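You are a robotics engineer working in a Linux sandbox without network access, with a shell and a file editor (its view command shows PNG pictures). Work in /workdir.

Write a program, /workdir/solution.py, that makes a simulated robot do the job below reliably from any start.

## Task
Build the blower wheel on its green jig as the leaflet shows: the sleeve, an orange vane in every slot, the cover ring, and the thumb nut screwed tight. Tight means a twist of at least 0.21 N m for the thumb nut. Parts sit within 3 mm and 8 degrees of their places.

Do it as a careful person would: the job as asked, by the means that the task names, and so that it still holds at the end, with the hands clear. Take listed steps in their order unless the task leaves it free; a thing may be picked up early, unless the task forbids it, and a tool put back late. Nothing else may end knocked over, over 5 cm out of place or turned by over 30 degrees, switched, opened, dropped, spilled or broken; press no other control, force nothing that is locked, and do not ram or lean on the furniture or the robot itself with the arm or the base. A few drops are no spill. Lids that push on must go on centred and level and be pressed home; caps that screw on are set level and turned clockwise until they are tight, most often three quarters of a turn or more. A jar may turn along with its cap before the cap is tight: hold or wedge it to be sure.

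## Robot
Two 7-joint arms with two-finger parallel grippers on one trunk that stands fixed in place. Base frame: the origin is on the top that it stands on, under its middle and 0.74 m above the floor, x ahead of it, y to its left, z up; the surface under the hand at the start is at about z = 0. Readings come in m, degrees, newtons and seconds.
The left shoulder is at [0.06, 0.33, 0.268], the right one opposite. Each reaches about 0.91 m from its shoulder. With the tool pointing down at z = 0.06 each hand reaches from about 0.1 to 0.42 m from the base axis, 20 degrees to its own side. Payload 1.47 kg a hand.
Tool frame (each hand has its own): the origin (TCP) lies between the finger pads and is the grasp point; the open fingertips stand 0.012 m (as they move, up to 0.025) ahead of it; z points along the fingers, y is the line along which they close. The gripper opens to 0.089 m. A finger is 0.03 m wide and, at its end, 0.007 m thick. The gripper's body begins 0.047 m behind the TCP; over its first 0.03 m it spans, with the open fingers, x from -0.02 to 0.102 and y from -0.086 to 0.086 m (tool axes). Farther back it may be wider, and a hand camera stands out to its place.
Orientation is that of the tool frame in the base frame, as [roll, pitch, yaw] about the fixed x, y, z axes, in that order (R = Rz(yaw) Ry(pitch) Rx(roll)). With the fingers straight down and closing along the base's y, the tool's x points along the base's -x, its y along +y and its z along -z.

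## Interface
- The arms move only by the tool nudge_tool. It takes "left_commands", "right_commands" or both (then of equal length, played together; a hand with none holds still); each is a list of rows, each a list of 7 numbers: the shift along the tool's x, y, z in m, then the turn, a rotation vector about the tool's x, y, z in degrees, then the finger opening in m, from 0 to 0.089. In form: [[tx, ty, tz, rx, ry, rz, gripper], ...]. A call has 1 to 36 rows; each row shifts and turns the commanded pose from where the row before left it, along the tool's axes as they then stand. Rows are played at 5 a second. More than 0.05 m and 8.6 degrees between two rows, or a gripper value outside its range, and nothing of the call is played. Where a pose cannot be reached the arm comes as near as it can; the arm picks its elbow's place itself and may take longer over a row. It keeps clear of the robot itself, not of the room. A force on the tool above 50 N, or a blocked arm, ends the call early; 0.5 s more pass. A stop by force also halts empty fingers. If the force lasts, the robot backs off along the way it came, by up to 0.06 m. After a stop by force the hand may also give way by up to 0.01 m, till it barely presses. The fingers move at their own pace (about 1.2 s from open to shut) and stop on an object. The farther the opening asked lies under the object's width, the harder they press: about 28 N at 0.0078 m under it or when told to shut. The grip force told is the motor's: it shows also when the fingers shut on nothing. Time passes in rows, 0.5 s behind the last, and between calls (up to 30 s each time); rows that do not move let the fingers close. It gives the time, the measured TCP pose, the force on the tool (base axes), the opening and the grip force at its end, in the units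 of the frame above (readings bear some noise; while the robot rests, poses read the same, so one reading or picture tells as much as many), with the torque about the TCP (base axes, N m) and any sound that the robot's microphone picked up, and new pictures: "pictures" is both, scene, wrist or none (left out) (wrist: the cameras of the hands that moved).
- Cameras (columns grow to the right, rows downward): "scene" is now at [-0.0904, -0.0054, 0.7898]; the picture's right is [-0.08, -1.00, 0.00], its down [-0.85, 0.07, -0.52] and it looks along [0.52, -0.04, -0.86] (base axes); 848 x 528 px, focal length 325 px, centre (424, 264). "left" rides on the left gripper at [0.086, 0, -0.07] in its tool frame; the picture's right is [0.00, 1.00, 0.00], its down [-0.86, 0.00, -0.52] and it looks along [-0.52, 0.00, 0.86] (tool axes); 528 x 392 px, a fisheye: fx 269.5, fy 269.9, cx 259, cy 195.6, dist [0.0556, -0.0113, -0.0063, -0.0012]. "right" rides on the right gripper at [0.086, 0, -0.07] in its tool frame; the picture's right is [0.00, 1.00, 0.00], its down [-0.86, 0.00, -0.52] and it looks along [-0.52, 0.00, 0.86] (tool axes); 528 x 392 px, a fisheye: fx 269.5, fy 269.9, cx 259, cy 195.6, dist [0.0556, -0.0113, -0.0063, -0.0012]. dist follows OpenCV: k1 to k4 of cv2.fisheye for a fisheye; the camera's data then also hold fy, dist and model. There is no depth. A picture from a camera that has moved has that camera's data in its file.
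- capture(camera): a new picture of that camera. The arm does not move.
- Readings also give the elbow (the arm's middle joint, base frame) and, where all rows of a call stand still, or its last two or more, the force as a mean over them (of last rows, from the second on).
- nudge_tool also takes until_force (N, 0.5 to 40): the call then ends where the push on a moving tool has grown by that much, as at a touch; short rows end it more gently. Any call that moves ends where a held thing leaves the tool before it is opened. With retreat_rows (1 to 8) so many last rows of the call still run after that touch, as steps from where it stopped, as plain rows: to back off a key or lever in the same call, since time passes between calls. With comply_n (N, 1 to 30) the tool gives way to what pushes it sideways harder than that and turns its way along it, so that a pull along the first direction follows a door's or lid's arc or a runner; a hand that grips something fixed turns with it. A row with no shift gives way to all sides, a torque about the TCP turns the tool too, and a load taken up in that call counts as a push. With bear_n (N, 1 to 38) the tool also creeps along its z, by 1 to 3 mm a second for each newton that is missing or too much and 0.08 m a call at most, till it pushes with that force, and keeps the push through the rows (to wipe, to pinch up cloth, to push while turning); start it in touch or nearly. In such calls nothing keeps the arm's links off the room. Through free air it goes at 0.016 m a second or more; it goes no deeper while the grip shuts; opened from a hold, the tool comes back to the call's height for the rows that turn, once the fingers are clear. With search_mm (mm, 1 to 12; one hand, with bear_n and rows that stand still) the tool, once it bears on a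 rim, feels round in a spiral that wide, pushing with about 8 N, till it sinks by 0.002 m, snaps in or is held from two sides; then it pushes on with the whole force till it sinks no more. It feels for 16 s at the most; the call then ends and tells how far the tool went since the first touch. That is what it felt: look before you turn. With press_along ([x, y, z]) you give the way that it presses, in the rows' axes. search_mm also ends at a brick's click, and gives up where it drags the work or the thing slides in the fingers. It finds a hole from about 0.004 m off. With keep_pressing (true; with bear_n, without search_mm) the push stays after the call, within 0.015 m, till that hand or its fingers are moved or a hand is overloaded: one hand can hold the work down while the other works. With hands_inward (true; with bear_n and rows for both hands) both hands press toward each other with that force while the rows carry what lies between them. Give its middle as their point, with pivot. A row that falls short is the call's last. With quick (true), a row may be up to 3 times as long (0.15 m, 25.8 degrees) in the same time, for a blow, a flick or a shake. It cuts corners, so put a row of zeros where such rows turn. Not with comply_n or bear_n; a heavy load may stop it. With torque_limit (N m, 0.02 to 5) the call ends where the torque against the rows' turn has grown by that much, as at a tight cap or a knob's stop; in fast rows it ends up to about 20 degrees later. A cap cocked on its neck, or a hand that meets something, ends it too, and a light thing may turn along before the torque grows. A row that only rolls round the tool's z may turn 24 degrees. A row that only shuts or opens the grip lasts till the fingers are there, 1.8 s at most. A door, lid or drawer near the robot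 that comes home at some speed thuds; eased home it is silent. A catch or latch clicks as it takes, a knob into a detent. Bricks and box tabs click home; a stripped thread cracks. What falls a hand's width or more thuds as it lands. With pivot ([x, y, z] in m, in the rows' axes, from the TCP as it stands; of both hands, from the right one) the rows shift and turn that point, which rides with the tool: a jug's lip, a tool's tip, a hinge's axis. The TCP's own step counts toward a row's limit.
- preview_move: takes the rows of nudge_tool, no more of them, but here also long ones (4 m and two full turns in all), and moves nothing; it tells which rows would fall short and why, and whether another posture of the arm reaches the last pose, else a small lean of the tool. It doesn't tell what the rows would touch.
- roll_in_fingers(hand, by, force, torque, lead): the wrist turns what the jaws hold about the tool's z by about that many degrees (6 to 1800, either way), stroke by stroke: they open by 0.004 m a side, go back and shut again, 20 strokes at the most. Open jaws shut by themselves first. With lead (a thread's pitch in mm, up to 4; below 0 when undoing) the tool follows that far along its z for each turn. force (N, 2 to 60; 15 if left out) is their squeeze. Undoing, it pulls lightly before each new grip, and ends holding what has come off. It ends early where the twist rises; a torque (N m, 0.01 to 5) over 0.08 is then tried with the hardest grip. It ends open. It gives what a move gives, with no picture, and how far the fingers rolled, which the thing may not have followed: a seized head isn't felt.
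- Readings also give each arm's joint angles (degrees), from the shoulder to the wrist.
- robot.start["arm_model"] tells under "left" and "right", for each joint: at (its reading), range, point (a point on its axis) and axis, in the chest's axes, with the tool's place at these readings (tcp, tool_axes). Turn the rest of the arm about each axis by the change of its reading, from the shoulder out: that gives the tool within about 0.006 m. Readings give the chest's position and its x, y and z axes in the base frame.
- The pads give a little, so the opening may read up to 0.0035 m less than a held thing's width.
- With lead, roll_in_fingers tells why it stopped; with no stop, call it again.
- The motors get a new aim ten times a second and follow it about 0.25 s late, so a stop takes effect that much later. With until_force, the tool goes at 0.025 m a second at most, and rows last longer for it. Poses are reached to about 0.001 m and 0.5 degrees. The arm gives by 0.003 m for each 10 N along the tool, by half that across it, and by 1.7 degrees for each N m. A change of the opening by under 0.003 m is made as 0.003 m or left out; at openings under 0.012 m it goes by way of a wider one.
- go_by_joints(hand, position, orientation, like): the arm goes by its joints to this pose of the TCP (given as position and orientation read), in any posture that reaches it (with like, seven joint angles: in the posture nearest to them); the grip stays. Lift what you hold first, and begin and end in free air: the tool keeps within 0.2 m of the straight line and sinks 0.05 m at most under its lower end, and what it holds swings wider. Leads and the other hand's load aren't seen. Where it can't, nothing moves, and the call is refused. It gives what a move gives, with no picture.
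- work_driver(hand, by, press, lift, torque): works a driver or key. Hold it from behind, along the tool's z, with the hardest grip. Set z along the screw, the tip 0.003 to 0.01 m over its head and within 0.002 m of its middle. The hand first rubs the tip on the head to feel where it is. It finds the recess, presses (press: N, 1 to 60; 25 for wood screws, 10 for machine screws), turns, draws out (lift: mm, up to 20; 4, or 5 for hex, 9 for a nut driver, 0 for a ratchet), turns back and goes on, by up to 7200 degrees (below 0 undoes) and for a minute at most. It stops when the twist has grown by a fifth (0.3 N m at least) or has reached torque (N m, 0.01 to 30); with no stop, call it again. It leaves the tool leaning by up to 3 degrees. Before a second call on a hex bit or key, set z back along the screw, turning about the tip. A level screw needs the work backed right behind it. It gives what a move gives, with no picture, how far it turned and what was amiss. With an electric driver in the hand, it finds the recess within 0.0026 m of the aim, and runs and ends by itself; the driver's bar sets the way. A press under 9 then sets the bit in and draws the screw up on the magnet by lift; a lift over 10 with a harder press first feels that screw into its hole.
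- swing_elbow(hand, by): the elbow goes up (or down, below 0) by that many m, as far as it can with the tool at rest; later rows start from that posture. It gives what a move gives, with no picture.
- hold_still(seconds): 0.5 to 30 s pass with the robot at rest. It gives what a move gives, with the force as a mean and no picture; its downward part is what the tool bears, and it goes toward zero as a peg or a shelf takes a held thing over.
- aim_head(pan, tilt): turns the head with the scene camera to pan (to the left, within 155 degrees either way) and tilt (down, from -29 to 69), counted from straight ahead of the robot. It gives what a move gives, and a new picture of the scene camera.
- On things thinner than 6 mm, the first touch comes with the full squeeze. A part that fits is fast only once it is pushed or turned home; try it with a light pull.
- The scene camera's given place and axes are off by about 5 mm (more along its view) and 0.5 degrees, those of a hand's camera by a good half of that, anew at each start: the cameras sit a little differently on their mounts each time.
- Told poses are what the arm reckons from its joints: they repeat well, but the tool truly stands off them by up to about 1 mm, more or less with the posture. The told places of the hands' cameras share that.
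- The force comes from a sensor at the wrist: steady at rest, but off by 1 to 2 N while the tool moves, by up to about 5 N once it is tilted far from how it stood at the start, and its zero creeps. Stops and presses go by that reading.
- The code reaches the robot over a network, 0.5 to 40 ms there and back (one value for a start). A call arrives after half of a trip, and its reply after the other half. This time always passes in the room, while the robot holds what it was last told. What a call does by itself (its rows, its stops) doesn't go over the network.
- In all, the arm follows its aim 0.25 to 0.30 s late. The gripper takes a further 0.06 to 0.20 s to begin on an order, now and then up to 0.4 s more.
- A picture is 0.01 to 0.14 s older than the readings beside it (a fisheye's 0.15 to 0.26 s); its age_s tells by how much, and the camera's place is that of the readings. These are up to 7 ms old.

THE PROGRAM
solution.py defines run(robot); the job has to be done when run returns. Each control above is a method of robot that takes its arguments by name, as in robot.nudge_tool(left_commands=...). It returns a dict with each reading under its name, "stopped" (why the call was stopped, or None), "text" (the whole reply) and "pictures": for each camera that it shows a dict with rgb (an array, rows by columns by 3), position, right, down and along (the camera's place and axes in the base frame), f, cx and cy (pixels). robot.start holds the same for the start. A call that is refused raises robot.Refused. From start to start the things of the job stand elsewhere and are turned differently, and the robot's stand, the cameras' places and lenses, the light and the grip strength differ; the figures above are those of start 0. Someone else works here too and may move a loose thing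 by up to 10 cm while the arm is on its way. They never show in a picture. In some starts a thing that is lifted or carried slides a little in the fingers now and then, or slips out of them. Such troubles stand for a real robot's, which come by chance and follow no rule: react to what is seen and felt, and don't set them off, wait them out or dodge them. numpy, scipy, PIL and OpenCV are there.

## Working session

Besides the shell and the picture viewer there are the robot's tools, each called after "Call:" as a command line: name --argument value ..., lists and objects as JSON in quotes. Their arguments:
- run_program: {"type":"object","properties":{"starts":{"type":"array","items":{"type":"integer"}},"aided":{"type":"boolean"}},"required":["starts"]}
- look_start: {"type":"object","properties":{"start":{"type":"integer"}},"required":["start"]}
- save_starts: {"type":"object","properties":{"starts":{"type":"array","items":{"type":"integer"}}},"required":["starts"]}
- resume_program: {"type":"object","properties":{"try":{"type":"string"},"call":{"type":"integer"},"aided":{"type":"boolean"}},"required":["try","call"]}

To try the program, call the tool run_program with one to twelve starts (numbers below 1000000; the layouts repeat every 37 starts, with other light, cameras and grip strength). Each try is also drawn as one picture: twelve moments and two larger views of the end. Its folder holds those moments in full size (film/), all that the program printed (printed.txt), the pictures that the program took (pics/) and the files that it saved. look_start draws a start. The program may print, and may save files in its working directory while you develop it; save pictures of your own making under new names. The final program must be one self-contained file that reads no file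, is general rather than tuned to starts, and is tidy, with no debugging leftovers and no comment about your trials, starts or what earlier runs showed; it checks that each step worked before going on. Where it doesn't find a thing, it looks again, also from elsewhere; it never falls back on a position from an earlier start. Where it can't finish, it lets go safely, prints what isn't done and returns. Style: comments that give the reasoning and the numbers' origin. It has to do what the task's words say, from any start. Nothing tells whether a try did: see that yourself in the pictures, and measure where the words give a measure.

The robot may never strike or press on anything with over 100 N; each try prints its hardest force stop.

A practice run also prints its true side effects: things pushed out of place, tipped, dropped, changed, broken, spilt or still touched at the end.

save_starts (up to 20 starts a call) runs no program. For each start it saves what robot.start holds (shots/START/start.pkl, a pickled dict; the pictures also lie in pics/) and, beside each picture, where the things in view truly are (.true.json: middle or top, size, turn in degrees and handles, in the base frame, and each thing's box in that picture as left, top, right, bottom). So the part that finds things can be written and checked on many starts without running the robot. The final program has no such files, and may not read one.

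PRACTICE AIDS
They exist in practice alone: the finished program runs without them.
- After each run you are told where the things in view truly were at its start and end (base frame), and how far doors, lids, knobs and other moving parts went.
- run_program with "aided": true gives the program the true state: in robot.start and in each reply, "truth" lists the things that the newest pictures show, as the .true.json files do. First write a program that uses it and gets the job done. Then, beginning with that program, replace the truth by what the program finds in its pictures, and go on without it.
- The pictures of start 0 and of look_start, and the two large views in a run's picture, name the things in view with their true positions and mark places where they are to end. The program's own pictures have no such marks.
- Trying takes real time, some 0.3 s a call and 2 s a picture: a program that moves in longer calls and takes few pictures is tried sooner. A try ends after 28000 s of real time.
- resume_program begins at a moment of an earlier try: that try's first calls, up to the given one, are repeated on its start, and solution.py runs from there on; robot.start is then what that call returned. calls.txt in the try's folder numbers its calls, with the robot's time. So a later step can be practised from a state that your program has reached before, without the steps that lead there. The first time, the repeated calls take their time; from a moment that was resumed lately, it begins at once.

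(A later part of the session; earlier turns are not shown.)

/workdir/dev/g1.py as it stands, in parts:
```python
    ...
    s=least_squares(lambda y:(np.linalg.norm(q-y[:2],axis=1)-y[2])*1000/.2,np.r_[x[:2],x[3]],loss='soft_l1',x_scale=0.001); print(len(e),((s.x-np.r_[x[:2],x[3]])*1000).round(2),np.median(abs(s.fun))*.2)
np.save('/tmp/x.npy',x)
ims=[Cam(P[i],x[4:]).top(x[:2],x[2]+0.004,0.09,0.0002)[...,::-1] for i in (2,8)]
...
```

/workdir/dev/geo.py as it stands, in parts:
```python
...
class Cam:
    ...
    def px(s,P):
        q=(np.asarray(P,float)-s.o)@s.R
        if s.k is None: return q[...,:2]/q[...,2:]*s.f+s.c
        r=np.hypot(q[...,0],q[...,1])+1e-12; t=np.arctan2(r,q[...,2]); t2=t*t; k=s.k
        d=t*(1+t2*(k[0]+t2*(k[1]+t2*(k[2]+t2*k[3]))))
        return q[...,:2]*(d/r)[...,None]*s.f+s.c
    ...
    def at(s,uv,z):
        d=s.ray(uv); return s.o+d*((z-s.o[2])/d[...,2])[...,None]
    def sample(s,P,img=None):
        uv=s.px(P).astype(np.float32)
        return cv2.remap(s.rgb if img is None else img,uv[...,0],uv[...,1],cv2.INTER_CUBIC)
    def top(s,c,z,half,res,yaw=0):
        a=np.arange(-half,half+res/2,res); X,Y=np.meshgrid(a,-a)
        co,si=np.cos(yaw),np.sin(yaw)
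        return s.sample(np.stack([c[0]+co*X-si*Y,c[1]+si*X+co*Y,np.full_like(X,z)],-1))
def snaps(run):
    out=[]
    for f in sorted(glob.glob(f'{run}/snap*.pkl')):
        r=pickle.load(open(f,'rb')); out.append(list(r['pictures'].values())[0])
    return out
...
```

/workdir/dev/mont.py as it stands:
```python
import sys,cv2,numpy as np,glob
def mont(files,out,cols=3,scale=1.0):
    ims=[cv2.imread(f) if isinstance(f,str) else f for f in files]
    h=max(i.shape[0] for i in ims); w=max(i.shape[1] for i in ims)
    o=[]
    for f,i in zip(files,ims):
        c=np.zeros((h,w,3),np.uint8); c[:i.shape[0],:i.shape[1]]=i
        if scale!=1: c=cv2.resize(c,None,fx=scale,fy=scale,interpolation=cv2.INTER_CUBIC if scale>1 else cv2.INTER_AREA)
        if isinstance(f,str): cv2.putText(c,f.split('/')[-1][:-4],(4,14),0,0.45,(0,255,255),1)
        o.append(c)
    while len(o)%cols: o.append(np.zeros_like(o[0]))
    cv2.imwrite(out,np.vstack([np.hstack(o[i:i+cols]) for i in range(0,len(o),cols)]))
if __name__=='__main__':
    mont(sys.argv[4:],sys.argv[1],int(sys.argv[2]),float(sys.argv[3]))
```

```bash
cd /workdir; cut -c1-330 runs/007_start0/printed.txt | head -50; grep -a "stop=[^N]" runs/007_start0/printed.txt | cut -c1-400
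```

```text
t=3.9 left p=[0.3515 0.3494 0.3309] err=[ 1.5 -0.6  0.9] ea=[-0.2 -0.1 -0.2] F=[ 0.  -0.1  0.1] T=[ 0.02  0.   -0.01] op=0.089 gf=0.0 q=[  33.5  -42.   -25.2  131.6  -16.4   87.5 -165.2] stop=None
t=9.3 right p=[ 0.2995 -0.3299  0.1499] err=[-0.5  0.1 -0.1] ea=[-0.3  0.1  0. ] F=[ 0.  -0.1  0. ] T=[ 0.01  0.01 -0.01] op=0.0122 gf=0.0 q=[ -7.4 -44.6   8.  166.5   6.3  58.1  -5. ] stop=None
{'stopped': None, 'text': "right hand would fall short: row 1, 2 (row 1: the arm would meet the robot's body; short by 0.044 m and 0.0 degrees; no clear posture reaches the last pose from here)", 'right hand would fall short': "row 1, 2 (row 1: the arm would meet the robot's body; short by 0.044 m and 0.0 degrees; no clear postu
0 0.03 0.09 "right hand would fall short: row 1, 2 (row 1: the arm would meet the robot's body; short by 0.044 m and 0.0 degrees; no clear posture reaches the last pose from here)"
0 0.03 0.11 "right hand would fall short: row 1, 2 (row 1: the arm would meet the robot's body; short by 0.027 m and 0.0 degrees; no clear posture reaches the last pose from here; it does with the tool turned by [0.0, 15.0, 0.0] degrees about the base axes)"
0 0.03 0.124 "right hand would fall short: row 1, 2 (row 1: the arm would meet the robot's body; short by 0.016 m and 0.0 degrees; no clear posture reaches the last pose from here; it does with the tool turned by [-11.0, 11.0, 0.0] degrees about the base axes)"
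0 0.03 0.14 'right hand would fall short: row 2 (row 2: joint 2, 4 at its end (1 is at the shoulder); short by 0.069 m and 0.0 degrees; another posture of the arm reaches the last pose)'
0 0.03 0.16 'right hand would fall short: row 2 (row 2: joint 2, 4 at its end (1 is at the shoulder); short by 0.038 m and 0.0 degrees; another posture of the arm reaches the last pose)'
0 0.058 0.09 "right hand would fall short: row 1, 2 (row 1: the arm would meet the robot's body; short by 0.044 m and 0.0 degrees; no clear posture reaches the last pose from here)"
0 0.058 0.11 "right hand would fall short: row 1, 2 (row 1: the arm would meet the robot's body; short by 0.027 m and 0.0 degrees; no clear posture reaches the last pose from here; it does with the tool turned by [0.0, 15.0, 0.0] degrees about the base axes)"
0 0.058 0.124 "right hand would fall short: row 1, 2 (row 1: the arm would meet the robot's body; short by 0.016 m and 0.0 degrees; no clear posture reaches the last pose from here; it does with the tool turned by [-11.0, 11.0, 0.0] degrees about the base axes)"
0 0.058 0.14 'right hand would fall short: row 2 (row 2: joint 2, 4 at its end (1 is at the shoulder); short by 0.041 m and 0.0 degrees; another posture of the arm reaches the last pose)'
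0 0.058 0.16 'right hand would fall short: row 2 (row 2: joint 2, 4 at its end (1 is at the shoulder); short by 0.01 m and 0.0 degrees; another posture of the arm reaches the last pose)'
0 0.11 0.09 "right hand would fall short: row 1, 2 (row 1: the arm would meet the robot's body; short by 0.044 m and 0.0 degrees; no clear posture reaches the last pose from here)"
0 0.11 0.11 "right hand would fall short: row 1, 2 (row 1: the arm would meet the robot's body; short by 0.027 m and 0.0 degrees; no clear posture reaches the last pose from here; it does with the tool turned by [-11.0, 11.0, 0.0] degrees about the base axes)"
0 0.11 0.124 "right hand would fall short: row 1, 2 (row 1: the arm would meet the robot's body; short by 0.016 m and 0.0 degrees; another posture of the arm reaches the last pose)"
0 0.11 0.14 'every row is in reach'
0 0.11 0.16 'every row is in reach'
10 0.03 0.09 "right hand would fall short: row 1, 2 (row 1: the arm would meet the robot's body; short by 0.015 m and 1.0 degrees; no clear posture reaches the last pose from here)"
10 0.03 0.11 "right hand would fall short: row 2 (row 2: the arm would meet the robot's body; short by 0.049 m and 0.0 degrees; no clear posture reaches the last pose from here; it does with the tool turned by [-10.0, 11.0, 2.0] degrees about the base axes)"
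10 0.03 0.124 'right hand would fall short: row 2 (row 2: joint 2, 4 at its end (1 is at the shoulder); short by 0.01 m and 0.0 degrees; another posture of the arm reaches the last pose)'
10 0.03 0.14 'every row is in reach'
10 0.03 0.16 'every row is in reach'
10 0.058 0.09 "right hand would fall short: row 1, 2 (row 1: the arm would meet the robot's body; short by 0.015 m and 1.0 degrees; no clear posture reaches the last pose from here)"
10 0.058 0.11 "right hand would fall short: row 2 (row 2: the arm would meet the robot's body; short by 0.019 m and 0.0 degrees; no clear posture reaches the last pose from here; it does with the tool turned by [-10.0, 11.0, 2.0] degrees about the base axes)"
10 0.058 0.124 'every row is in reach'
10 0.058 0.14 'every row is in reach'
10 0.058 0.16 'every row is in reach'
10 0.11 0.09 "right hand would fall short: row 1, 2 (row 1: the arm would meet the robot's body; short by 0.015 m and 1.0 degrees; no clear posture reaches the last pose from here)"
10 0.11 0.11 'every row is in reach'
10 0.11 0.124 'every row is in reach'
10 0.11 0.14 'every row is in reach'
10 0.11 0.16 'every row is in reach'
20 0.03 0.09 "right hand would fall short: row 1, 2 (row 1: the arm would meet the robot's body; short by 0.006 m and 1.0 degrees; no clear posture reaches the last pose from here)"
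20 0.03 0.11 'every row is in reach'
20 0.03 0.124 'every row is in reach'
20 0.03 0.14 'every row is in reach'
20 0.03 0.16 'every row is in reach'
20 0.058 0.09 "right hand would fall short: row 1, 2 (row 1: the arm would meet the robot's body; short by 0.006 m and 1.0 degrees; no clear posture reaches the last pose from here)"
20 0.058 0.11 'every row is in reach'
20 0.058 0.124 'every row is in reach'
20 0.058 0.14 'every row is in reach'
20 0.058 0.16 'every row is in reach'
20 0.11 0.09 "right hand would fall short: row 1, 2 (row 1: the arm would meet the robot's body; short by 0.006 m and 1.0 degrees; no clear posture reaches the last pose from here)"
20 0.11 0.11 'every row is in reach'
20 0.11 0.124 'every row is in reach'
20 0.11 0.14 'every row is in reach'
20 0.11 0.16 'every row is in reach'
t=11.9 right p=[ 0.2998 -0.2004  0.1506] err=[-0.2 -0.4  0.6] ea=[ 0.  -0.  -0.1] F=[ 0.4 -0.2  0.1] T=[0.04 0.08 0.01] op=0.0 gf=22.4 q=[  3.7 -38.1  25.1 160.8  18.4  56.   13.6] stop=None
t=13.6 right p=[ 0.3399 -0.1998  0.1502] err=[-0.1  0.2  0.2] ea=[-0.1  0.  -0.1] F=[ 0.1  0.1 -0.1] T=[-0.01  0.02  0.01] op=0.0 gf=22.5 q=[ -0.4 -28.6  25.5 155.   15.   52.2  13. ] stop=None
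t=19.0 right p=[ 0.3397 -0.2     0.0242] err=[-0.3  0.   9.2] ea=[-0.1  0.  -0.1] F=[ 0.4 -0.1  0.2] T=[0.02 0.05 0.01] op=0.0 gf=22.9 q=[ -5.9  -3.4  32.  161.9   4.9  21.1  21.7] stop=stopped in row 13 (right hand): the force on the tool changed by as much as was asked; the commanded pose now lies on the row's line, as far along as the tool got
t=26.0 right p=[ 0.2541 -0.1248  0.066 ] err=[2.1 0.2 8. ] ea=[-0.1  0.3  0.3] F=[0.1 0.2 0. ] T=[-0.02  0.01  0.  ] op=0.0 gf=22.3 q=[ 27.8 -18.7  21.5 165.6  12.8  32.8 -52.8] stop=stopped in row 3 (right hand): the force on the tool passed its limit at 75 N (the readings are from after the stop); the commanded pose is now the measured one
t=28.2 right p=[ 0.2547 -0.1243  0.066 ] err=[ 2.7  0.7 31. ] ea=[-0.   0.2  0.2] F=[0.3 0.  0. ] T=[0.   0.02 0.01] op=0.0 gf=22.4 q=[ 27.8 -18.6  21.5 165.6  12.8  32.6 -52.8] stop=stopped in row 3 (right hand): the force on the tool changed by as much as was asked; the commanded pose now lies on the row's line, as far along as the tool got
t=37.2 right p=[ 0.2836 -0.1241  0.0562] err=[ 0.6  0.9 11.2] ea=[0.  0.1 0. ] F=[0.2 0.1 0.7] T=[-0.06  0.06  0.01] op=0.0 gf=22.2 q=[ 33.1 -11.3  10.5 162.3   4.4  29.  -85.5] stop=stopped in row 14 (right hand): the force on the tool changed by as much as was asked; the commanded pose now lies on the row's line, as far along as the tool got
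t=44.5 right p=[ 0.2249 -0.125   0.1211] err=[-0.1  0.  11.1] ea=[-0.1 -0.3 -0.1] F=[ 0.3 -0.1  0.5] T=[0.02 0.02 0.01] op=0.0 gf=22.6 q=[ 33.3 -35.5  20.1 165.7  14.9  48.9 -49.9] stop=stopped in row 12 (right hand): the force on the tool changed by as much as was asked; the commanded pose now lies on the row's line, as far along as the tool got
```

```bash
cd /workdir; cat > dev/lib0.py <<'E'
import numpy as np, cv2, pickle, time
from scipy.spatial.transform import Rotation as Rot
def down(yaw,lean=0):
    return Rot.from_euler('xyz',[180,lean,yaw],degrees=True).as_matrix()
class Arm:
    def __init__(s,robot,hand):
        s.robot=robot; s.hand=hand; s.take(robot.start); s.g=round(s.r[hand+'_opening'],3)
    def take(s,r):
        s.r=r; s.p=np.array(r[s.hand+'_position']); s.R=Rot.from_euler('xyz',r[s.hand+'_orientation'],degrees=True).as_matrix()
        s.q=np.array(r[s.hand+'_joint angles']); s.F=np.array(r[s.hand+'_wrist_force']); s.T=np.array(r[s.hand+'_ft_torque'])
    def rows(s,way,step=0.04,turn=8.0):
        rows=[];p,R=s.p,s.R
        for (p1,R1,g) in way:
            p1=np.array(p1,float)
            rv=Rot.from_matrix(R.T@R1).as_rotvec()
            n=max(1,int(np.ceil(max(np.linalg.norm(p1-p)/step,np.degrees(np.linalg.norm(rv))/turn))))
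            d=(p1-p)/n
            for i in range(n):
                rows.append([float(v) for v in (*(R.T@d),*np.degrees(rv/n),g)])
                R=R@Rot.from_rotvec(rv/n).as_matrix()
            p=p1
        return rows,p,R
    def go(s,way,step=0.04,turn=8.0,rest=0,**kw):
        rows,p,R=s.rows(way,step,turn); s.g=way[-1][2]
        rows+=[[0,0,0,0,0,0,s.g]]*rest
        while rows:
            r=s.robot.nudge_tool(**{s.hand+'_commands':rows[:36]},**kw); rows=rows[36:]
            s.take(r)
            if r['stopped']: break
        err=(s.p-p)*1000; ea=np.degrees(Rot.from_matrix(s.R@R.T).as_rotvec())
        print(f"t={r['time_s']:.1f} p={s.p} e={err.round(1)} ea={ea.round(1)} F={s.F} T={s.T} op={r[s.hand+'_opening']} gf={r[s.hand+'_grip_force']} {(r['stopped'] or '')[:70]}")
        if not r['stopped'] and np.linalg.norm(err)>4:
            print([l for l in r["text"].split("\n") if "reach" in l],s.q)
        return r
    def to(s,p,yaw,g=None,lean=0,**kw):
        return s.go([(p,down(yaw,lean),s.g if g is None else g)],**kw)
    def grip(s,g,n=2):
        return s.go([(s.p,s.R,g)],rest=n)
    def snap(s,tag='',cam=None):
        r=s.robot.capture(camera=cam or s.hand); p=list(r['pictures'].values())[0]
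        p['tcp']=s.p; p['tool']=s.R; p['q']=s.q
        pickle.dump(r,open(f'snap{N[0]:03d}{tag}.pkl','wb')); N[0]+=1
        return p
N=[0]
E
cat > dev/e1.py <<'E'
def run(robot):
    A=Arm(robot,'right'); L=Arm(robot,'left')
    L.go([((0.40,-0.085,0.33),down(180),0.089),((0.30,0.35,0.33),down(180),0.089)])
    A.go([((0.30,-0.55,0.33),down(-120),0.089),((0.32,-0.35,0.25),down(-110),0.089),((0.3,-0.15,0.22),down(-90),0.089)])
    c=np.array([0.225,-0.125,0])
    for yaw in (-90,-30,30,90,150):
        u=np.array([np.cos(np.radians(yaw)),np.sin(np.radians(yaw)),0])
        A.to(c-0.03*u+[0,0,0.125],yaw,rest=3); A.snap()
        A.to(c+[0,0,0.125],yaw)
        A.to(c+[0,0,0.07],yaw,rest=3); A.snap()
        A.to(c+[0,0,0.125],yaw)
    A.to((0.3,-0.2,0.14),60)
    A.to((0.296,-0.263,0.12),0,g=0.014,rest=3)
    A.snap()
    for z in (0.08,0.08,0.08,0.08,0.076,0.076,0.076):
        A.to((0.296,-0.263,z),0,rest=1)
    A.snap()
    for z in (0.058,0.058,0.058):
        A.to((0.296,-0.263,z),0,rest=1)
    A.snap()
    A.grip(0); A.snap()
    A.to((0.296,-0.263,0.07),0,step=0.004,rest=2)
    A.to((0.296,-0.263,0.12),0,rest=3); A.snap()
    s=c+[0.058,0,0]
    A.to(s+[0,0,0.12],35,rest=3); A.snap()
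    for z in (0.092,0.092,0.092,0.087,0.087,0.087):
        A.to(s+[0,0,z],35,rest=1)
    A.snap()
    A.to(s+[0,0,0.07],35,step=0.001,until_force=4,rest=0); A.snap()
    A.snap(cam='scene')
E
cat dev/lib0.py dev/e1.py > solution.py
```

```text
(no output)
```

Call:
run_program --starts '[0]'

```text
start 0: the program ran to its end; ended at 72 s after 64 calls; force stops 0; side effects: bw vane9 is still touched; picture: runs/008_start0/film.png
truly, at the start (base frame, m): orange vane middle [0.184, -0.263, 0.027], turned 0.0 degrees; orange vane middle [0.184, -0.301, 0.027], turned 0.0 degrees; orange vane middle [0.184, -0.339, 0.027], turned 0.0 degrees; orange vane middle [0.184, -0.377, 0.027], turned 0.0 degrees; orange vane middle [0.24, -0.263, 0.027], turned 0.0 degrees; orange vane middle [0.24, -0.301, 0.027], turned 0.0 degrees; orange vane middle [0.24, -0.339, 0.027], turned 0.0 degrees; orange vane middle [0.24, -0.377, 0.027], turned 0.0 degrees; orange vane middle [0.296, -0.263, 0.027], turned 0.0 degrees; orange vane middle [0.296, -0.301, 0.027], turned 0.0 degrees; orange vane middle [0.296, -0.339, 0.027], turned 0.0 degrees; orange vane middle [0.296, -0.377, 0.027], turned 0.0 degrees; spacer sleeve middle [0.109, -0.231, 0.021], turned 108.0 degrees; cover ring middle [0.198, 0.066, 0.009], turned 4.0 degrees; thumb nut middle [0.345, -0.336, 0.007], turned -97.0 degrees; leaflet middle [0.504, -0.168, 0.133], turned -95.0 degrees
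truly, at the end (base frame, m): orange vane middle [0.184, -0.263, 0.027], turned 0.0 degrees; orange vane middle [0.184, -0.301, 0.027], turned 0.0 degrees; orange vane middle [0.184, -0.339, 0.027], turned 0.0 degrees; orange vane middle [0.184, -0.377, 0.027], turned 0.0 degrees; orange vane middle [0.24, -0.263, 0.027], turned 0.0 degrees; orange vane middle [0.24, -0.301, 0.027], turned 0.0 degrees; orange vane middle [0.24, -0.339, 0.027], turned 0.0 degrees; orange vane middle [0.24, -0.377, 0.027], turned 0.0 degrees; orange vane middle [0.283, -0.124, 0.046], turned 35.0 degrees; orange vane middle [0.296, -0.301, 0.027], turned 0.0 degrees; orange vane middle [0.296, -0.339, 0.027], turned 0.0 degrees; orange vane middle [0.296, -0.377, 0.027], turned 0.0 degrees; spacer sleeve middle [0.109, -0.231, 0.021], turned 108.0 degrees; cover ring middle [0.198, 0.066, 0.009], turned 4.0 degrees; thumb nut middle [0.345, -0.336, 0.007], turned -97.0 degrees; wheel disc middle [0.225, -0.125, 0.053], turned -90.0 degrees
5] ea=[-0.1 -0.2 -0.1] F=[0.1 0.1 0.2] T=[-0.02  0.01  0.  ] op=0.0141 gf=0.1 
t=50.9 p=[ 0.2967 -0.2632  0.0803] e=[ 0.7 -0.2  0.3] ea=[ 0.2  0.1 -0.1] F=[-0.3  0.   0.2] T=[ 0.02 -0.04 -0.01] op=0.0141 gf=0.0 
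t=51.9 p=[ 0.2956 -0.2628  0.076 ] e=[-0.4  0.2  0. ] ea=[ 0.2  0.1 -0.1] F=[ 0.1  0.1 -0.1] T=[0.   0.01 0.  ] op=0.0141 gf=0.1 
t=52.8 p=[ 0.2958 -0.2627  0.0761] e=[-0.2  0.3  0.1] ea=[-0.3  0.1  0.4] F=[ 0.2  0.  -0.1] T=[0.   0.03 0.  ] op=0.0141 gf=0.1 
t=53.7 p=[ 0.2963 -0.2633  0.0759] e=[ 0.3 -0.3 -0.1] ea=[ 0.2  0.1 -0.1] F=[0.3 0.  0. ] T=[0.01 0.03 0.  ] op=0.0141 gf=0.1 
t=54.7 p=[ 0.2957 -0.2628  0.0578] e=[-0.3  0.2 -0.2] ea=[ 0.1 -0.4  0. ] F=[0.3 0.  0.2] T=[0.   0.05 0.01] op=0.0141 gf=0.0 
t=55.6 p=[ 0.2967 -0.263   0.0576] e=[ 0.7  0.  -0.4] ea=[-0.3  0.1 -0.1] F=[ 0.2  0.  -0.3] T=[ 0.    0.03 -0.01] op=0.0141 gf=0.0 
t=56.5 p=[ 0.2956 -0.2629  0.0583] e=[-0.4  0.1  0.3] ea=[ 0.2  0.1 -0. ] F=[ 0.5 -0.1 -0.4] T=[0.02 0.09 0.  ] op=0.0141 gf=0.1 
t=58.1 p=[ 0.2956 -0.2629  0.0582] e=[ 0.   0.  -0.1] ea=[0. 0. 0.] F=[ 0.5 -0.2 -0.4] T=[0.03 0.09 0.  ] op=0.0019 gf=24.5 
t=59.6 p=[ 0.2955 -0.2632  0.0704] e=[-0.5 -0.2  0.4] ea=[ 0.2  0.1 -0. ] F=[ 0.5  0.2 -0.2] T=[-0.03  0.05 -0.01] op=0.0019 gf=24.4 
t=61.2 p=[ 0.2956 -0.2631  0.1196] e=[-0.4 -0.1 -0.4] ea=[-0.4 -0.3 -0.1] F=[0.1 0.3 0.1] T=[-0.04  0.01  0.01] op=0.0019 gf=24.8 
t=63.3 p=[ 0.2827 -0.1247  0.1202] e=[-0.3  0.3  0.2] ea=[0.1 0.1 0.1] F=[ 0.4 -0.1 -0.4] T=[0.02 0.05 0.  ] op=0.0019 gf=24.1 
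t=64.2 p=[ 0.2829 -0.1256  0.0923] e=[-0.1 -0.6  0.3] ea=[0.1 0.1 0. ] F=[-0.1  0.  -0.3] T=[ 0.   -0.02  0.  ] op=0.0019 gf=24.4 
t=65.2 p=[ 0.283  -0.1248  0.0925] e=[-0.   0.2  0.5] ea=[0.1 0.1 0. ] F=[ 0.1 -0.1 -0.2] T=[0.   0.02 0.  ] op=0.0019 gf=24.3 
t=66.1 p=[ 0.2831 -0.1247  0.0911] e=[ 0.1  0.3 -0.9] ea=[ 0.   0.1 -0. ] F=[ 0.   0.2 -0.3] T=[-0.03  0.   -0.01] op=0.0019 gf=24.1 
t=67.0 p=[ 0.2838 -0.1252  0.0873] e=[ 0.8 -0.2  0.3] ea=[ 0.  -0.4 -0. ] F=[0.3 0.2 0. ] T=[-0.03  0.04  0.  ] op=0.0019 gf=24.0 
t=68.0 p=[ 0.2828 -0.1253  0.0871] e=[-0.2 -0.3  0.1] ea=[-0.   0.2 -0. ] F=[ 0.3  0.  -0.2] T=[-0.01  0.03  0.  ] op=0.0019 gf=24.1 
t=68.9 p=[ 0.2828 -0.1254  0.0871] e=[-0.2 -0.4  0.1] ea=[ 0.   0.1 -0. ] F=[ 0.4  0.  -0.2] T=[0.   0.05 0.  ] op=0.0019 gf=24.6 
t=72.2 p=[ 0.283  -0.1245  0.0777] e=[-0.   0.5  7.7] ea=[-0.  -0.3 -0. ] F=[-0.1 -0.1  0.4] T=[-0.01 -0.01  0.  ] op=0.0019 gf=24.4 stopped in row 14 (right hand): the force on the tool changed by as mu
```

```bash
cd /workdir; tail -28 runs/008_start0/printed.txt | cut -c1-200; F=($(ls runs/008_start0/pics/*_right.png | tail -n 8)); python3 dev/mont.py /tmp/a.png 3 1.2 ${F[@]:1:2} ${F[@]:4:4}
```

```text
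t=34.6 p=[ 0.2256 -0.1255  0.1248] e=[ 0.6 -0.5 -0.2] ea=[ 0.2 -0.1 -0.2] F=[ 0.2  0.2 -0.1] T=[-0.02  0.02  0.  ] op=0.089 gf=0.1 
t=37.3 p=[ 0.2509 -0.1397  0.1249] e=[-0.1  0.3 -0.1] ea=[-0.2  0.1  0.2] F=[0.2 0.3 0.1] T=[-0.04  0.03  0.01] op=0.089 gf=0.1 
t=38.1 p=[ 0.2245 -0.1252  0.1247] e=[-0.5 -0.2 -0.3] ea=[-0.2  0.   0.2] F=[ 0.1  0.2 -0.2] T=[-0.02  0.01  0.  ] op=0.089 gf=0.0 
t=39.6 p=[ 0.2251 -0.1249  0.0706] e=[0.1 0.1 0.6] ea=[ 0.2  0.2 -0.4] F=[ 0.   0.2 -0.1] T=[-0.03 -0.01  0.  ] op=0.089 gf=0.1 
t=41.3 p=[ 0.2252 -0.1236  0.1247] e=[ 0.2  1.4 -0.3] ea=[ 0.  -0.1  0.1] F=[ 0.3  0.  -0.1] T=[ 0.01  0.04 -0.01] op=0.089 gf=0.0 
t=44.2 p=[ 0.2999 -0.2     0.1399] e=[-0.1  0.  -0.1] ea=[ 0.2 -0.1 -0.3] F=[ 0.2  0.1 -0.4] T=[-0.01  0.03  0.  ] op=0.089 gf=0.1 
t=47.0 p=[ 0.2962 -0.2629  0.1204] e=[0.2 0.1 0.4] ea=[-0.1  0.1  0.6] F=[ 0.2  0.1 -0.1] T=[-0.03  0.02  0.  ] op=0.0141 gf=0.0 
t=48.1 p=[ 0.2959 -0.2628  0.0796] e=[-0.1  0.2 -0.4] ea=[-0.1 -0.2 -0.1] F=[-0.1  0.  -0.3] T=[ 0.   -0.03  0.  ] op=0.0141 gf=0.0 
t=49.1 p=[ 0.2961 -0.2631  0.0807] e=[ 0.1 -0.1  0.7] ea=[-0.1  0.2 -0.1] F=[ 0.1 -0.3  0. ] T=[0.03 0.03 0.  ] op=0.0141 gf=0.0 
t=50.0 p=[ 0.2959 -0.263   0.0795] e=[-0.1  0.  -0.5] ea=[-0.1 -0.2 -0.1] F=[0.1 0.1 0.2] T=[-0.02  0.01  0.  ] op=0.0141 gf=0.1 
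t=50.9 p=[ 0.2967 -0.2632  0.0803] e=[ 0.7 -0.2  0.3] ea=[ 0.2  0.1 -0.1] F=[-0.3  0.   0.2] T=[ 0.02 -0.04 -0.01] op=0.0141 gf=0.0 
t=51.9 p=[ 0.2956 -0.2628  0.076 ] e=[-0.4  0.2  0. ] ea=[ 0.2  0.1 -0.1] F=[ 0.1  0.1 -0.1] T=[0.   0.01 0.  ] op=0.0141 gf=0.1 
t=52.8 p=[ 0.2958 -0.2627  0.0761] e=[-0.2  0.3  0.1] ea=[-0.3  0.1  0.4] F=[ 0.2  0.  -0.1] T=[0.   0.03 0.  ] op=0.0141 gf=0.1 
t=53.7 p=[ 0.2963 -0.2633  0.0759] e=[ 0.3 -0.3 -0.1] ea=[ 0.2  0.1 -0.1] F=[0.3 0.  0. ] T=[0.01 0.03 0.  ] op=0.0141 gf=0.1 
t=54.7 p=[ 0.2957 -0.2628  0.0578] e=[-0.3  0.2 -0.2] ea=[ 0.1 -0.4  0. ] F=[0.3 0.  0.2] T=[0.   0.05 0.01] op=0.0141 gf=0.0 
t=55.6 p=[ 0.2967 -0.263   0.0576] e=[ 0.7  0.  -0.4] ea=[-0.3  0.1 -0.1] F=[ 0.2  0.  -0.3] T=[ 0.    0.03 -0.01] op=0.0141 gf=0.0 
t=56.5 p=[ 0.2956 -0.2629  0.0583] e=[-0.4  0.1  0.3] ea=[ 0.2  0.1 -0. ] F=[ 0.5 -0.1 -0.4] T=[0.02 0.09 0.  ] op=0.0141 gf=0.1 
t=58.1 p=[ 0.2956 -0.2629  0.0582] e=[ 0.   0.  -0.1] ea=[0. 0. 0.] F=[ 0.5 -0.2 -0.4] T=[0.03 0.09 0.  ] op=0.0019 gf=24.5 
t=59.6 p=[ 0.2955 -0.2632  0.0704] e=[-0.5 -0.2  0.4] ea=[ 0.2  0.1 -0. ] F=[ 0.5  0.2 -0.2] T=[-0.03  0.05 -0.01] op=0.0019 gf=24.4 
t=61.2 p=[ 0.2956 -0.2631  0.1196] e=[-0.4 -0.1 -0.4] ea=[-0.4 -0.3 -0.1] F=[0.1 0.3 0.1] T=[-0.04  0.01  0.01] op=0.0019 gf=24.8 
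t=63.3 p=[ 0.2827 -0.1247  0.1202] e=[-0.3  0.3  0.2] ea=[0.1 0.1 0.1] F=[ 0.4 -0.1 -0.4] T=[0.02 0.05 0.  ] op=0.0019 gf=24.1 
t=64.2 p=[ 0.2829 -0.1256  0.0923] e=[-0.1 -0.6  0.3] ea=[0.1 0.1 0. ] F=[-0.1  0.  -0.3] T=[ 0.   -0.02  0.  ] op=0.0019 gf=24.4 
t=65.2 p=[ 0.283  -0.1248  0.0925] e=[-0.   0.2  0.5] ea=[0.1 0.1 0. ] F=[ 0.1 -0.1 -0.2] T=[0.   0.02 0.  ] op=0.0019 gf=24.3 
t=66.1 p=[ 0.2831 -0.1247  0.0911] e=[ 0.1  0.3 -0.9] ea=[ 0.   0.1 -0. ] F=[ 0.   0.2 -0.3] T=[-0.03  0.   -0.01] op=0.0019 gf=24.1 
t=67.0 p=[ 0.2838 -0.1252  0.0873] e=[ 0.8 -0.2  0.3] ea=[ 0.  -0.4 -0. ] F=[0.3 0.2 0. ] T=[-0.03  0.04  0.  ] op=0.0019 gf=24.0 
t=68.0 p=[ 0.2828 -0.1253  0.0871] e=[-0.2 -0.3  0.1] ea=[-0.   0.2 -0. ] F=[ 0.3  0.  -0.2] T=[-0.01  0.03  0.  ] op=0.0019 gf=24.1 
t=68.9 p=[ 0.2828 -0.1254  0.0871] e=[-0.2 -0.4  0.1] ea=[ 0.   0.1 -0. ] F=[ 0.4  0.  -0.2] T=[0.   0.05 0.  ] op=0.0019 gf=24.6 
t=72.2 p=[ 0.283  -0.1245  0.0777] e=[-0.   0.5  7.7] ea=[-0.  -0.3 -0. ] F=[-0.1 -0.1  0.4] T=[-0.01 -0.01  0.  ] op=0.0019 gf=24.4 stopped in row 14 (right hand): the force on the tool changed by as
```

View /tmp/a.png

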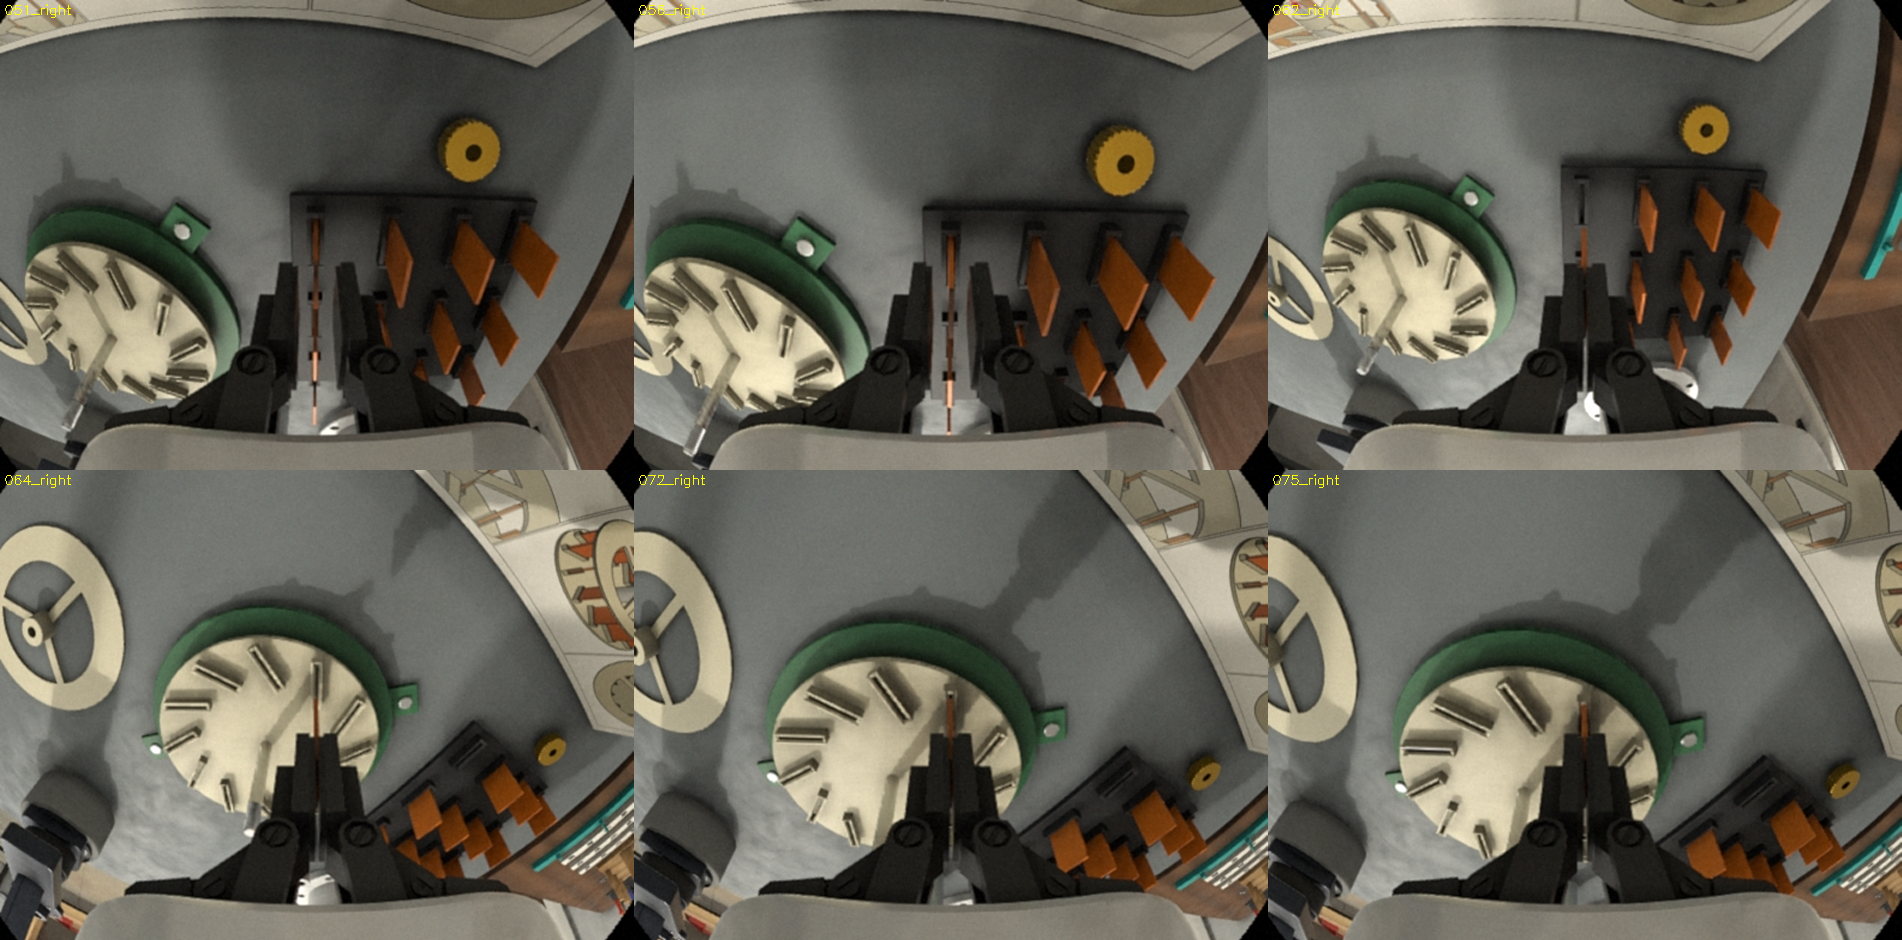

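```bash
cd /workdir; cat > dev/g2.py <<'E'
import sys; sys.path.insert(0,'dev')
from geo import *
from scipy.optimize import least_squares
np.set_printoptions(suppress=True,linewidth=200)
PP=snaps('runs/008_start0')
for p in PP[:-1]:
    c=Cam(p); print((p['tool'].T@(c.o-p['tcp'])*1000).round(1),Rot.from_matrix(p['tool'].T@c.R).as_euler('xyz',degrees=True).round(2),p['age_s'])
P=PP[:10]+PP[-4:-1]
def edges(cam,c,z,R):
    a=np.radians(np.arange(0,360,3)); t=np.arange(-0.005,0.005,0.0001)
    Q=np.stack([c[0]+np.cos(a)[:,None]*(R+t),c[1]+np.sin(a)[:,None]*(R+t),np.full((len(a),len(t)),z)],-1)
    v=cam.sample(Q,cam.rgb[...,0].astype(np.float32)); v=cv2.GaussianBlur(v,(0,0),sigmaX=3,sigmaY=0.01)
    g=-np.gradient(v,axis=1); i=g.argmax(1); ok=(v[:,20]>130)&(v[:,-10]<125)&(v[:,-10]>25)
    return cam.px(Q[np.arange(len(a)),i])[ok]
x=np.r_[0.225,-0.125,0.025,0.075,np.zeros(6)]
for it in range(3):
    E=[edges(Cam(p,x[4:]),x[:2],x[2],x[3]) for p in P]
    def res(x):
        return np.concatenate([(np.linalg.norm(Cam(p,x[4:]).at(e,x[2])[:,:2]-x[:2],axis=1)-x[3])*1000/0.3 for p,e in zip(P,E)]+[x[4:7]/0.003,x[7:]/0.005,[(x[2]-0.025)*1e6]])
    s=least_squares(res,x,loss='soft_l1',x_scale=0.001); x=s.x
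    print((x[:7]*1000).round(2),np.degrees(x[7:]).round(2),np.median(abs(s.fun))*0.3)
for p,e in zip(P,E):
    q=Cam(p,x[4:]).at(e,x[2])[:,:2]
    s=least_squares(lambda y:(np.linalg.norm(q-y[:2],axis=1)-y[2])*1000/.2,np.r_[x[:2],x[3]],loss='soft_l1',x_scale=0.001); print(len(e),((s.x-np.r_[x[:2],x[3]])*1000).round(2),np.median(abs(s.fun))*.2)
np.save('/tmp/x.npy',x)
# slots seen from above, at the height of the pocket tops
tiles=[]
for i in (1,3,5,7,9):
    cam=Cam(P[i],x[4:]); row=[]
    ks=np.argsort([np.linalg.norm(cam.o[:2]-x[:2]-0.058*np.array([np.cos(a),np.sin(a)])) for a in np.radians(np.arange(12)*30)])[:3]
    for k in ks:
        a=np.radians(30*k); c=x[:2]+0.058*np.array([np.cos(a),np.sin(a)])
        t=cam.top(c,0.032,0.02,0.0000625,a+np.radians(35))[220:421,:,::-1].copy()
        for m in range(-15,16,1): t[0:(12 if m%5==0 else 5),320+16*m]=(0,0,255)
        for m in range(-5,6): t[100+16*m,0:(20 if m==0 else 6)]=(0,0,255); t[100+16*m,-(20 if m==0 else 6):]=(0,0,255)
        row.append(t)
    tiles.append(np.hstack(row))
cv2.imwrite('/tmp/a.png',np.vstack(tiles))
E
python3 dev/g2.py
```

```text
[ 86.2  -0.  -68.3] [-31.18  -0.01  90.08] 0.204
[ 86.4   0.2 -68.7] [-31.12  -0.03  90.06] 0.225
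[ 86.1   0.4 -68.3] [-31.17  -0.03  90.12] 0.23
[ 86.3   0.1 -68.6] [-31.17  -0.05  90.1 ] 0.205
[ 86.4   0.1 -68.7] [-31.19  -0.01  90.03] 0.211
[ 86.2   0.4 -68.2] [-31.18  -0.05  90.09] 0.209
[ 86.   -0.1 -68.3] [-31.19   0.01  90.05] 0.214
[ 86.    0.2 -68.4] [-31.1   -0.    90.05] 0.224
[ 86.1  -0.1 -68.6] [-31.09   0.05  90.12] 0.206
[ 86.   -0.2 -68.5] [-31.14  -0.    90.02] 0.215
[ 86.4   0.  -68.7] [-31.18  -0.01  90.06] 0.235
[ 86.1   0.1 -68.8] [-31.12  -0.    90.04] 0.227
[ 86.1   0.2 -68.9] [-31.12  -0.    90.12] 0.208
[ 86.1   0.2 -68.9] [-31.12   0.    90.12] 0.221
[ 86.3   0.1 -68.6] [-31.14  -0.05  90.05] 0.228
[ 86.    0.1 -68.5] [-31.17  -0.04  90.1 ] 0.206
[ 86.2  -0.1 -68.5] [-31.19  -0.02  90.04] 0.228
[ 86.1   0.2 -68.5] [-31.16   0.    90.06] 0.207
[ 224.86 -125.25   25.     75.13   -2.77    3.57   -5.23] [ 0.24  0.28 -0.1 ] 0.1537207829723011
[ 224.79 -125.28   25.     74.94   -1.92    3.8    -5.41] [ 0.19 -0.06 -0.09] 0.12896179109918304
[ 224.79 -125.29   25.     74.95   -1.9     3.79   -5.45] [ 0.19 -0.06 -0.1 ] 0.10628192745354426
99 [-0.02 -0.   -0.11] 0.10314014566689678
81 [-0.01  0.08  0.02] 0.058853724510574135
89 [-0.08  0.12 -0.02] 0.08114165986085331
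53 [-0.22  0.13  0.06] 0.06286958613287152
97 [ 0.22 -0.08  0.05] 0.0853634922585167
67 [ 0.09 -0.18 -0.02] 0.0857428851663844
105 [-0.1   0.1  -0.05] 0.06144904312532784
82 [ 0.1  -0.02 -0.03] 0.07471221201030276
115 [-0.03 -0.04  0.07] 0.08678702033534935
95 [-0.12 -0.14 -0.04] 0.08020832137611844
54 [ 0.2   0.04 -0.07] 0.12686239869735827
43 [ 0.24  0.03 -0.06] 0.12252622480361797
40 [ 0.38  0.26 -0.04] 0.08225442445227577
```

View /tmp/a.png

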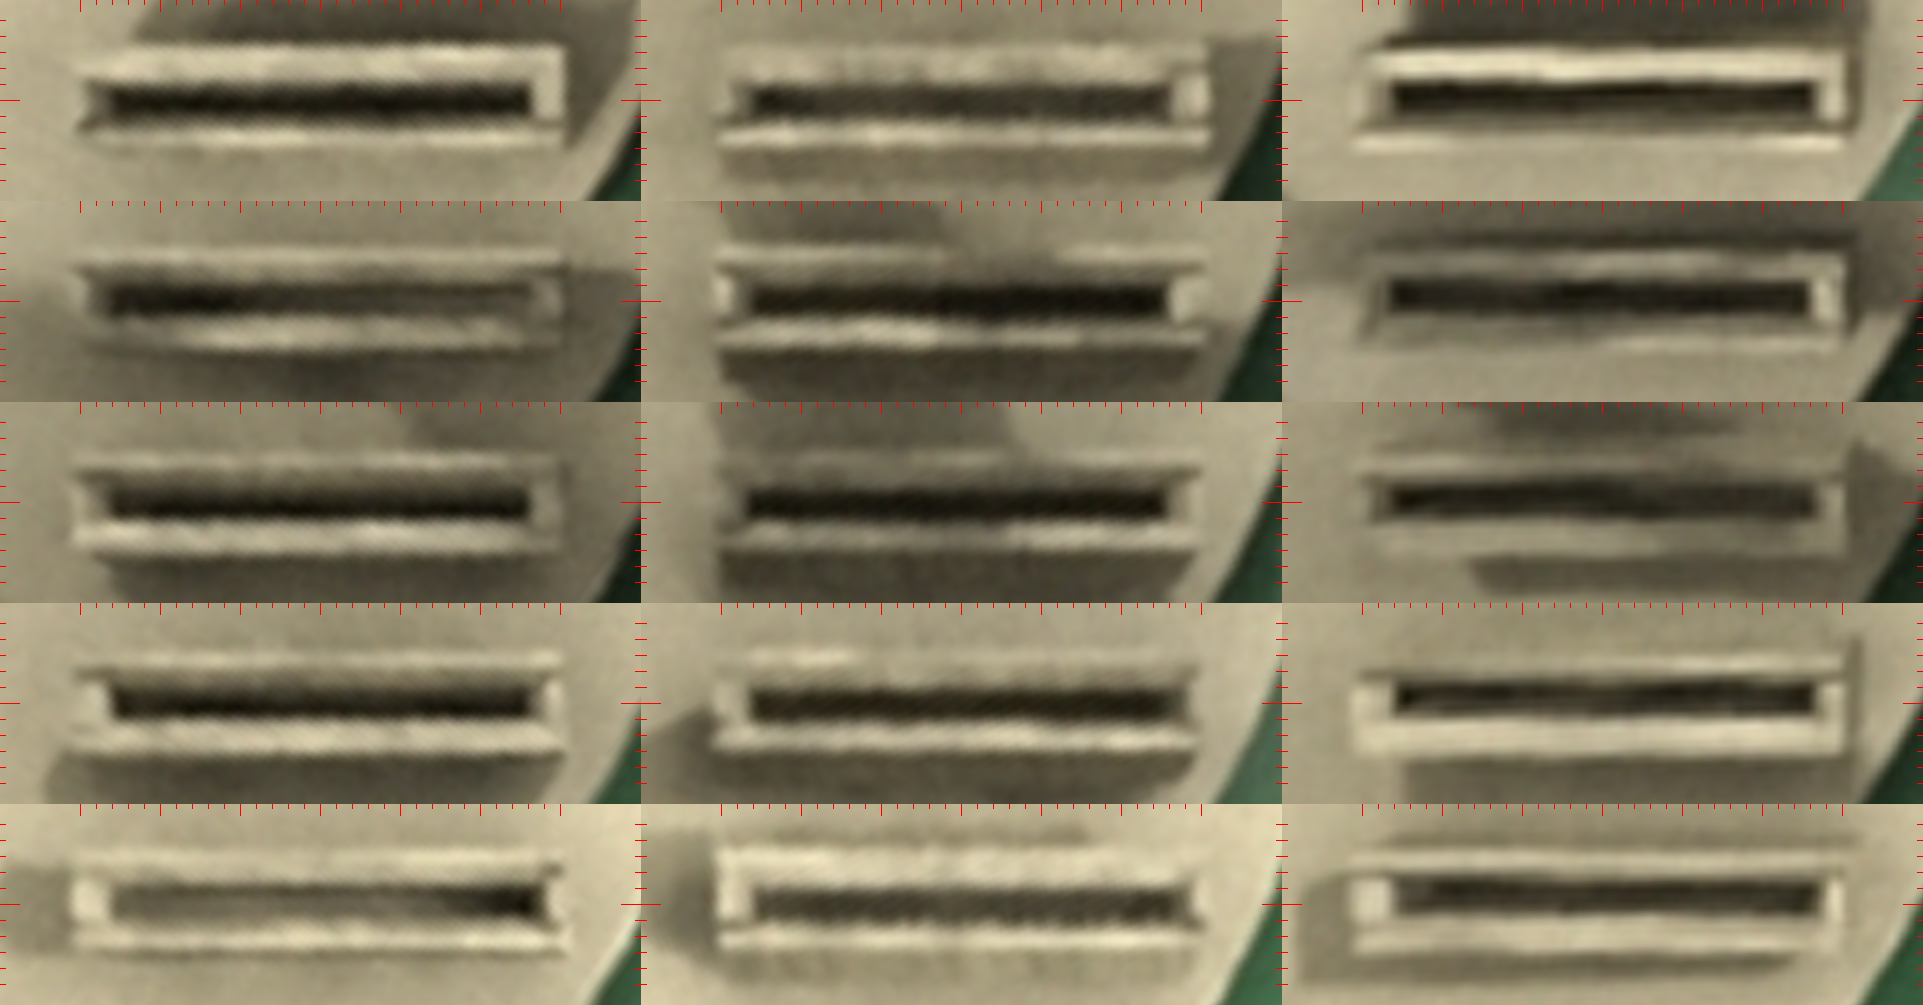

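```bash
cd /workdir; cat > dev/e1.py <<'E'
import json
def run(robot):
    A=Arm(robot,'right'); L=Arm(robot,'left')
    T={}
    def note(r):
        for t in r.get('truth',[]): T.setdefault(t['name'],{})[tuple(t['centre'])]=t
    def shot(tag,cam='right'):
        r=robot.capture(camera=cam); note(r); p=list(r['pictures'].values())[0]
        p['tcp']=A.p; p['tool']=A.R; p['q']=A.q
        pickle.dump(r,open(f'snap{N[0]:03d}{tag}.pkl','wb')); N[0]+=1
    note(robot.start)
    L.go([((L.p[0]-0.03,L.p[1],0.34),down(180),0.089),((0.36,0.1,0.34),down(180),0.089),((0.25,0.45,0.34),down(180),0.089)])
    shot('scene','scene')
    A.go([((A.p[0],A.p[1],0.32),down(-170),0.089),((0.28,-0.58,0.32),down(-110),0.089),((0.34,-0.42,0.28),down(-50),0.089),((0.36,-0.40,0.25),down(0),0.089)],rest=2); shot('s')
    A.to((0.35,-0.19,0.25),0,rest=2); shot('s')
    A.to((0.35,0.03,0.25),0,rest=2); shot('s')
    c=np.array(list(T['wheel disc'])[0])*[1,1,0]
    for yaw,z,off in ((0,0.125,0.03),(90,0.125,0.03),(180,0.125,0.03),(90,0.075,0.0)):
        u=np.array([np.cos(np.radians(yaw)),np.sin(np.radians(yaw)),0])
        if z<0.1: A.to(c+[0,0,0.125],yaw)
        A.to(c-off*u+[0,0,z],yaw,rest=2); shot('d')
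    A.to(c+[0,0,0.16],90)
    def look(p,z,tag):
        d=np.array(p[:2])-[0.06,-0.33]; az=np.degrees(np.arctan2(d[1],d[0])); r=np.linalg.norm(d)
        yaw=az if p[0]<0.33 else 110
        u=np.array([np.cos(np.radians(yaw)),np.sin(np.radians(yaw))])
        q=np.array(p[:2])-0.04*u
        d=q-[0.06,-0.33]; r=np.linalg.norm(d)
        if r<0.2: q=np.array([0.06,-0.33])+d/r*0.2
        A.go([((*A.p[:2],0.17),A.R,0.089),((0.3,-0.25,0.17),down(40),0.089),((*q,0.17),down(yaw),0.089),((*q,z),down(yaw),0.089)],rest=2); shot(tag)
    look(np.mean(list(T['orange vane']),0),0.16,'v')
    for n in ('spacer sleeve','cover ring','thumb nut'):
        if n in T: look(list(T[n])[-1],0.125,n.split()[1])
    pickle.dump(T,open('truth.pkl','wb'))
    print('END',A.q)
E
cat dev/lib0.py dev/e1.py > solution.py
```

```text
(no output)
```

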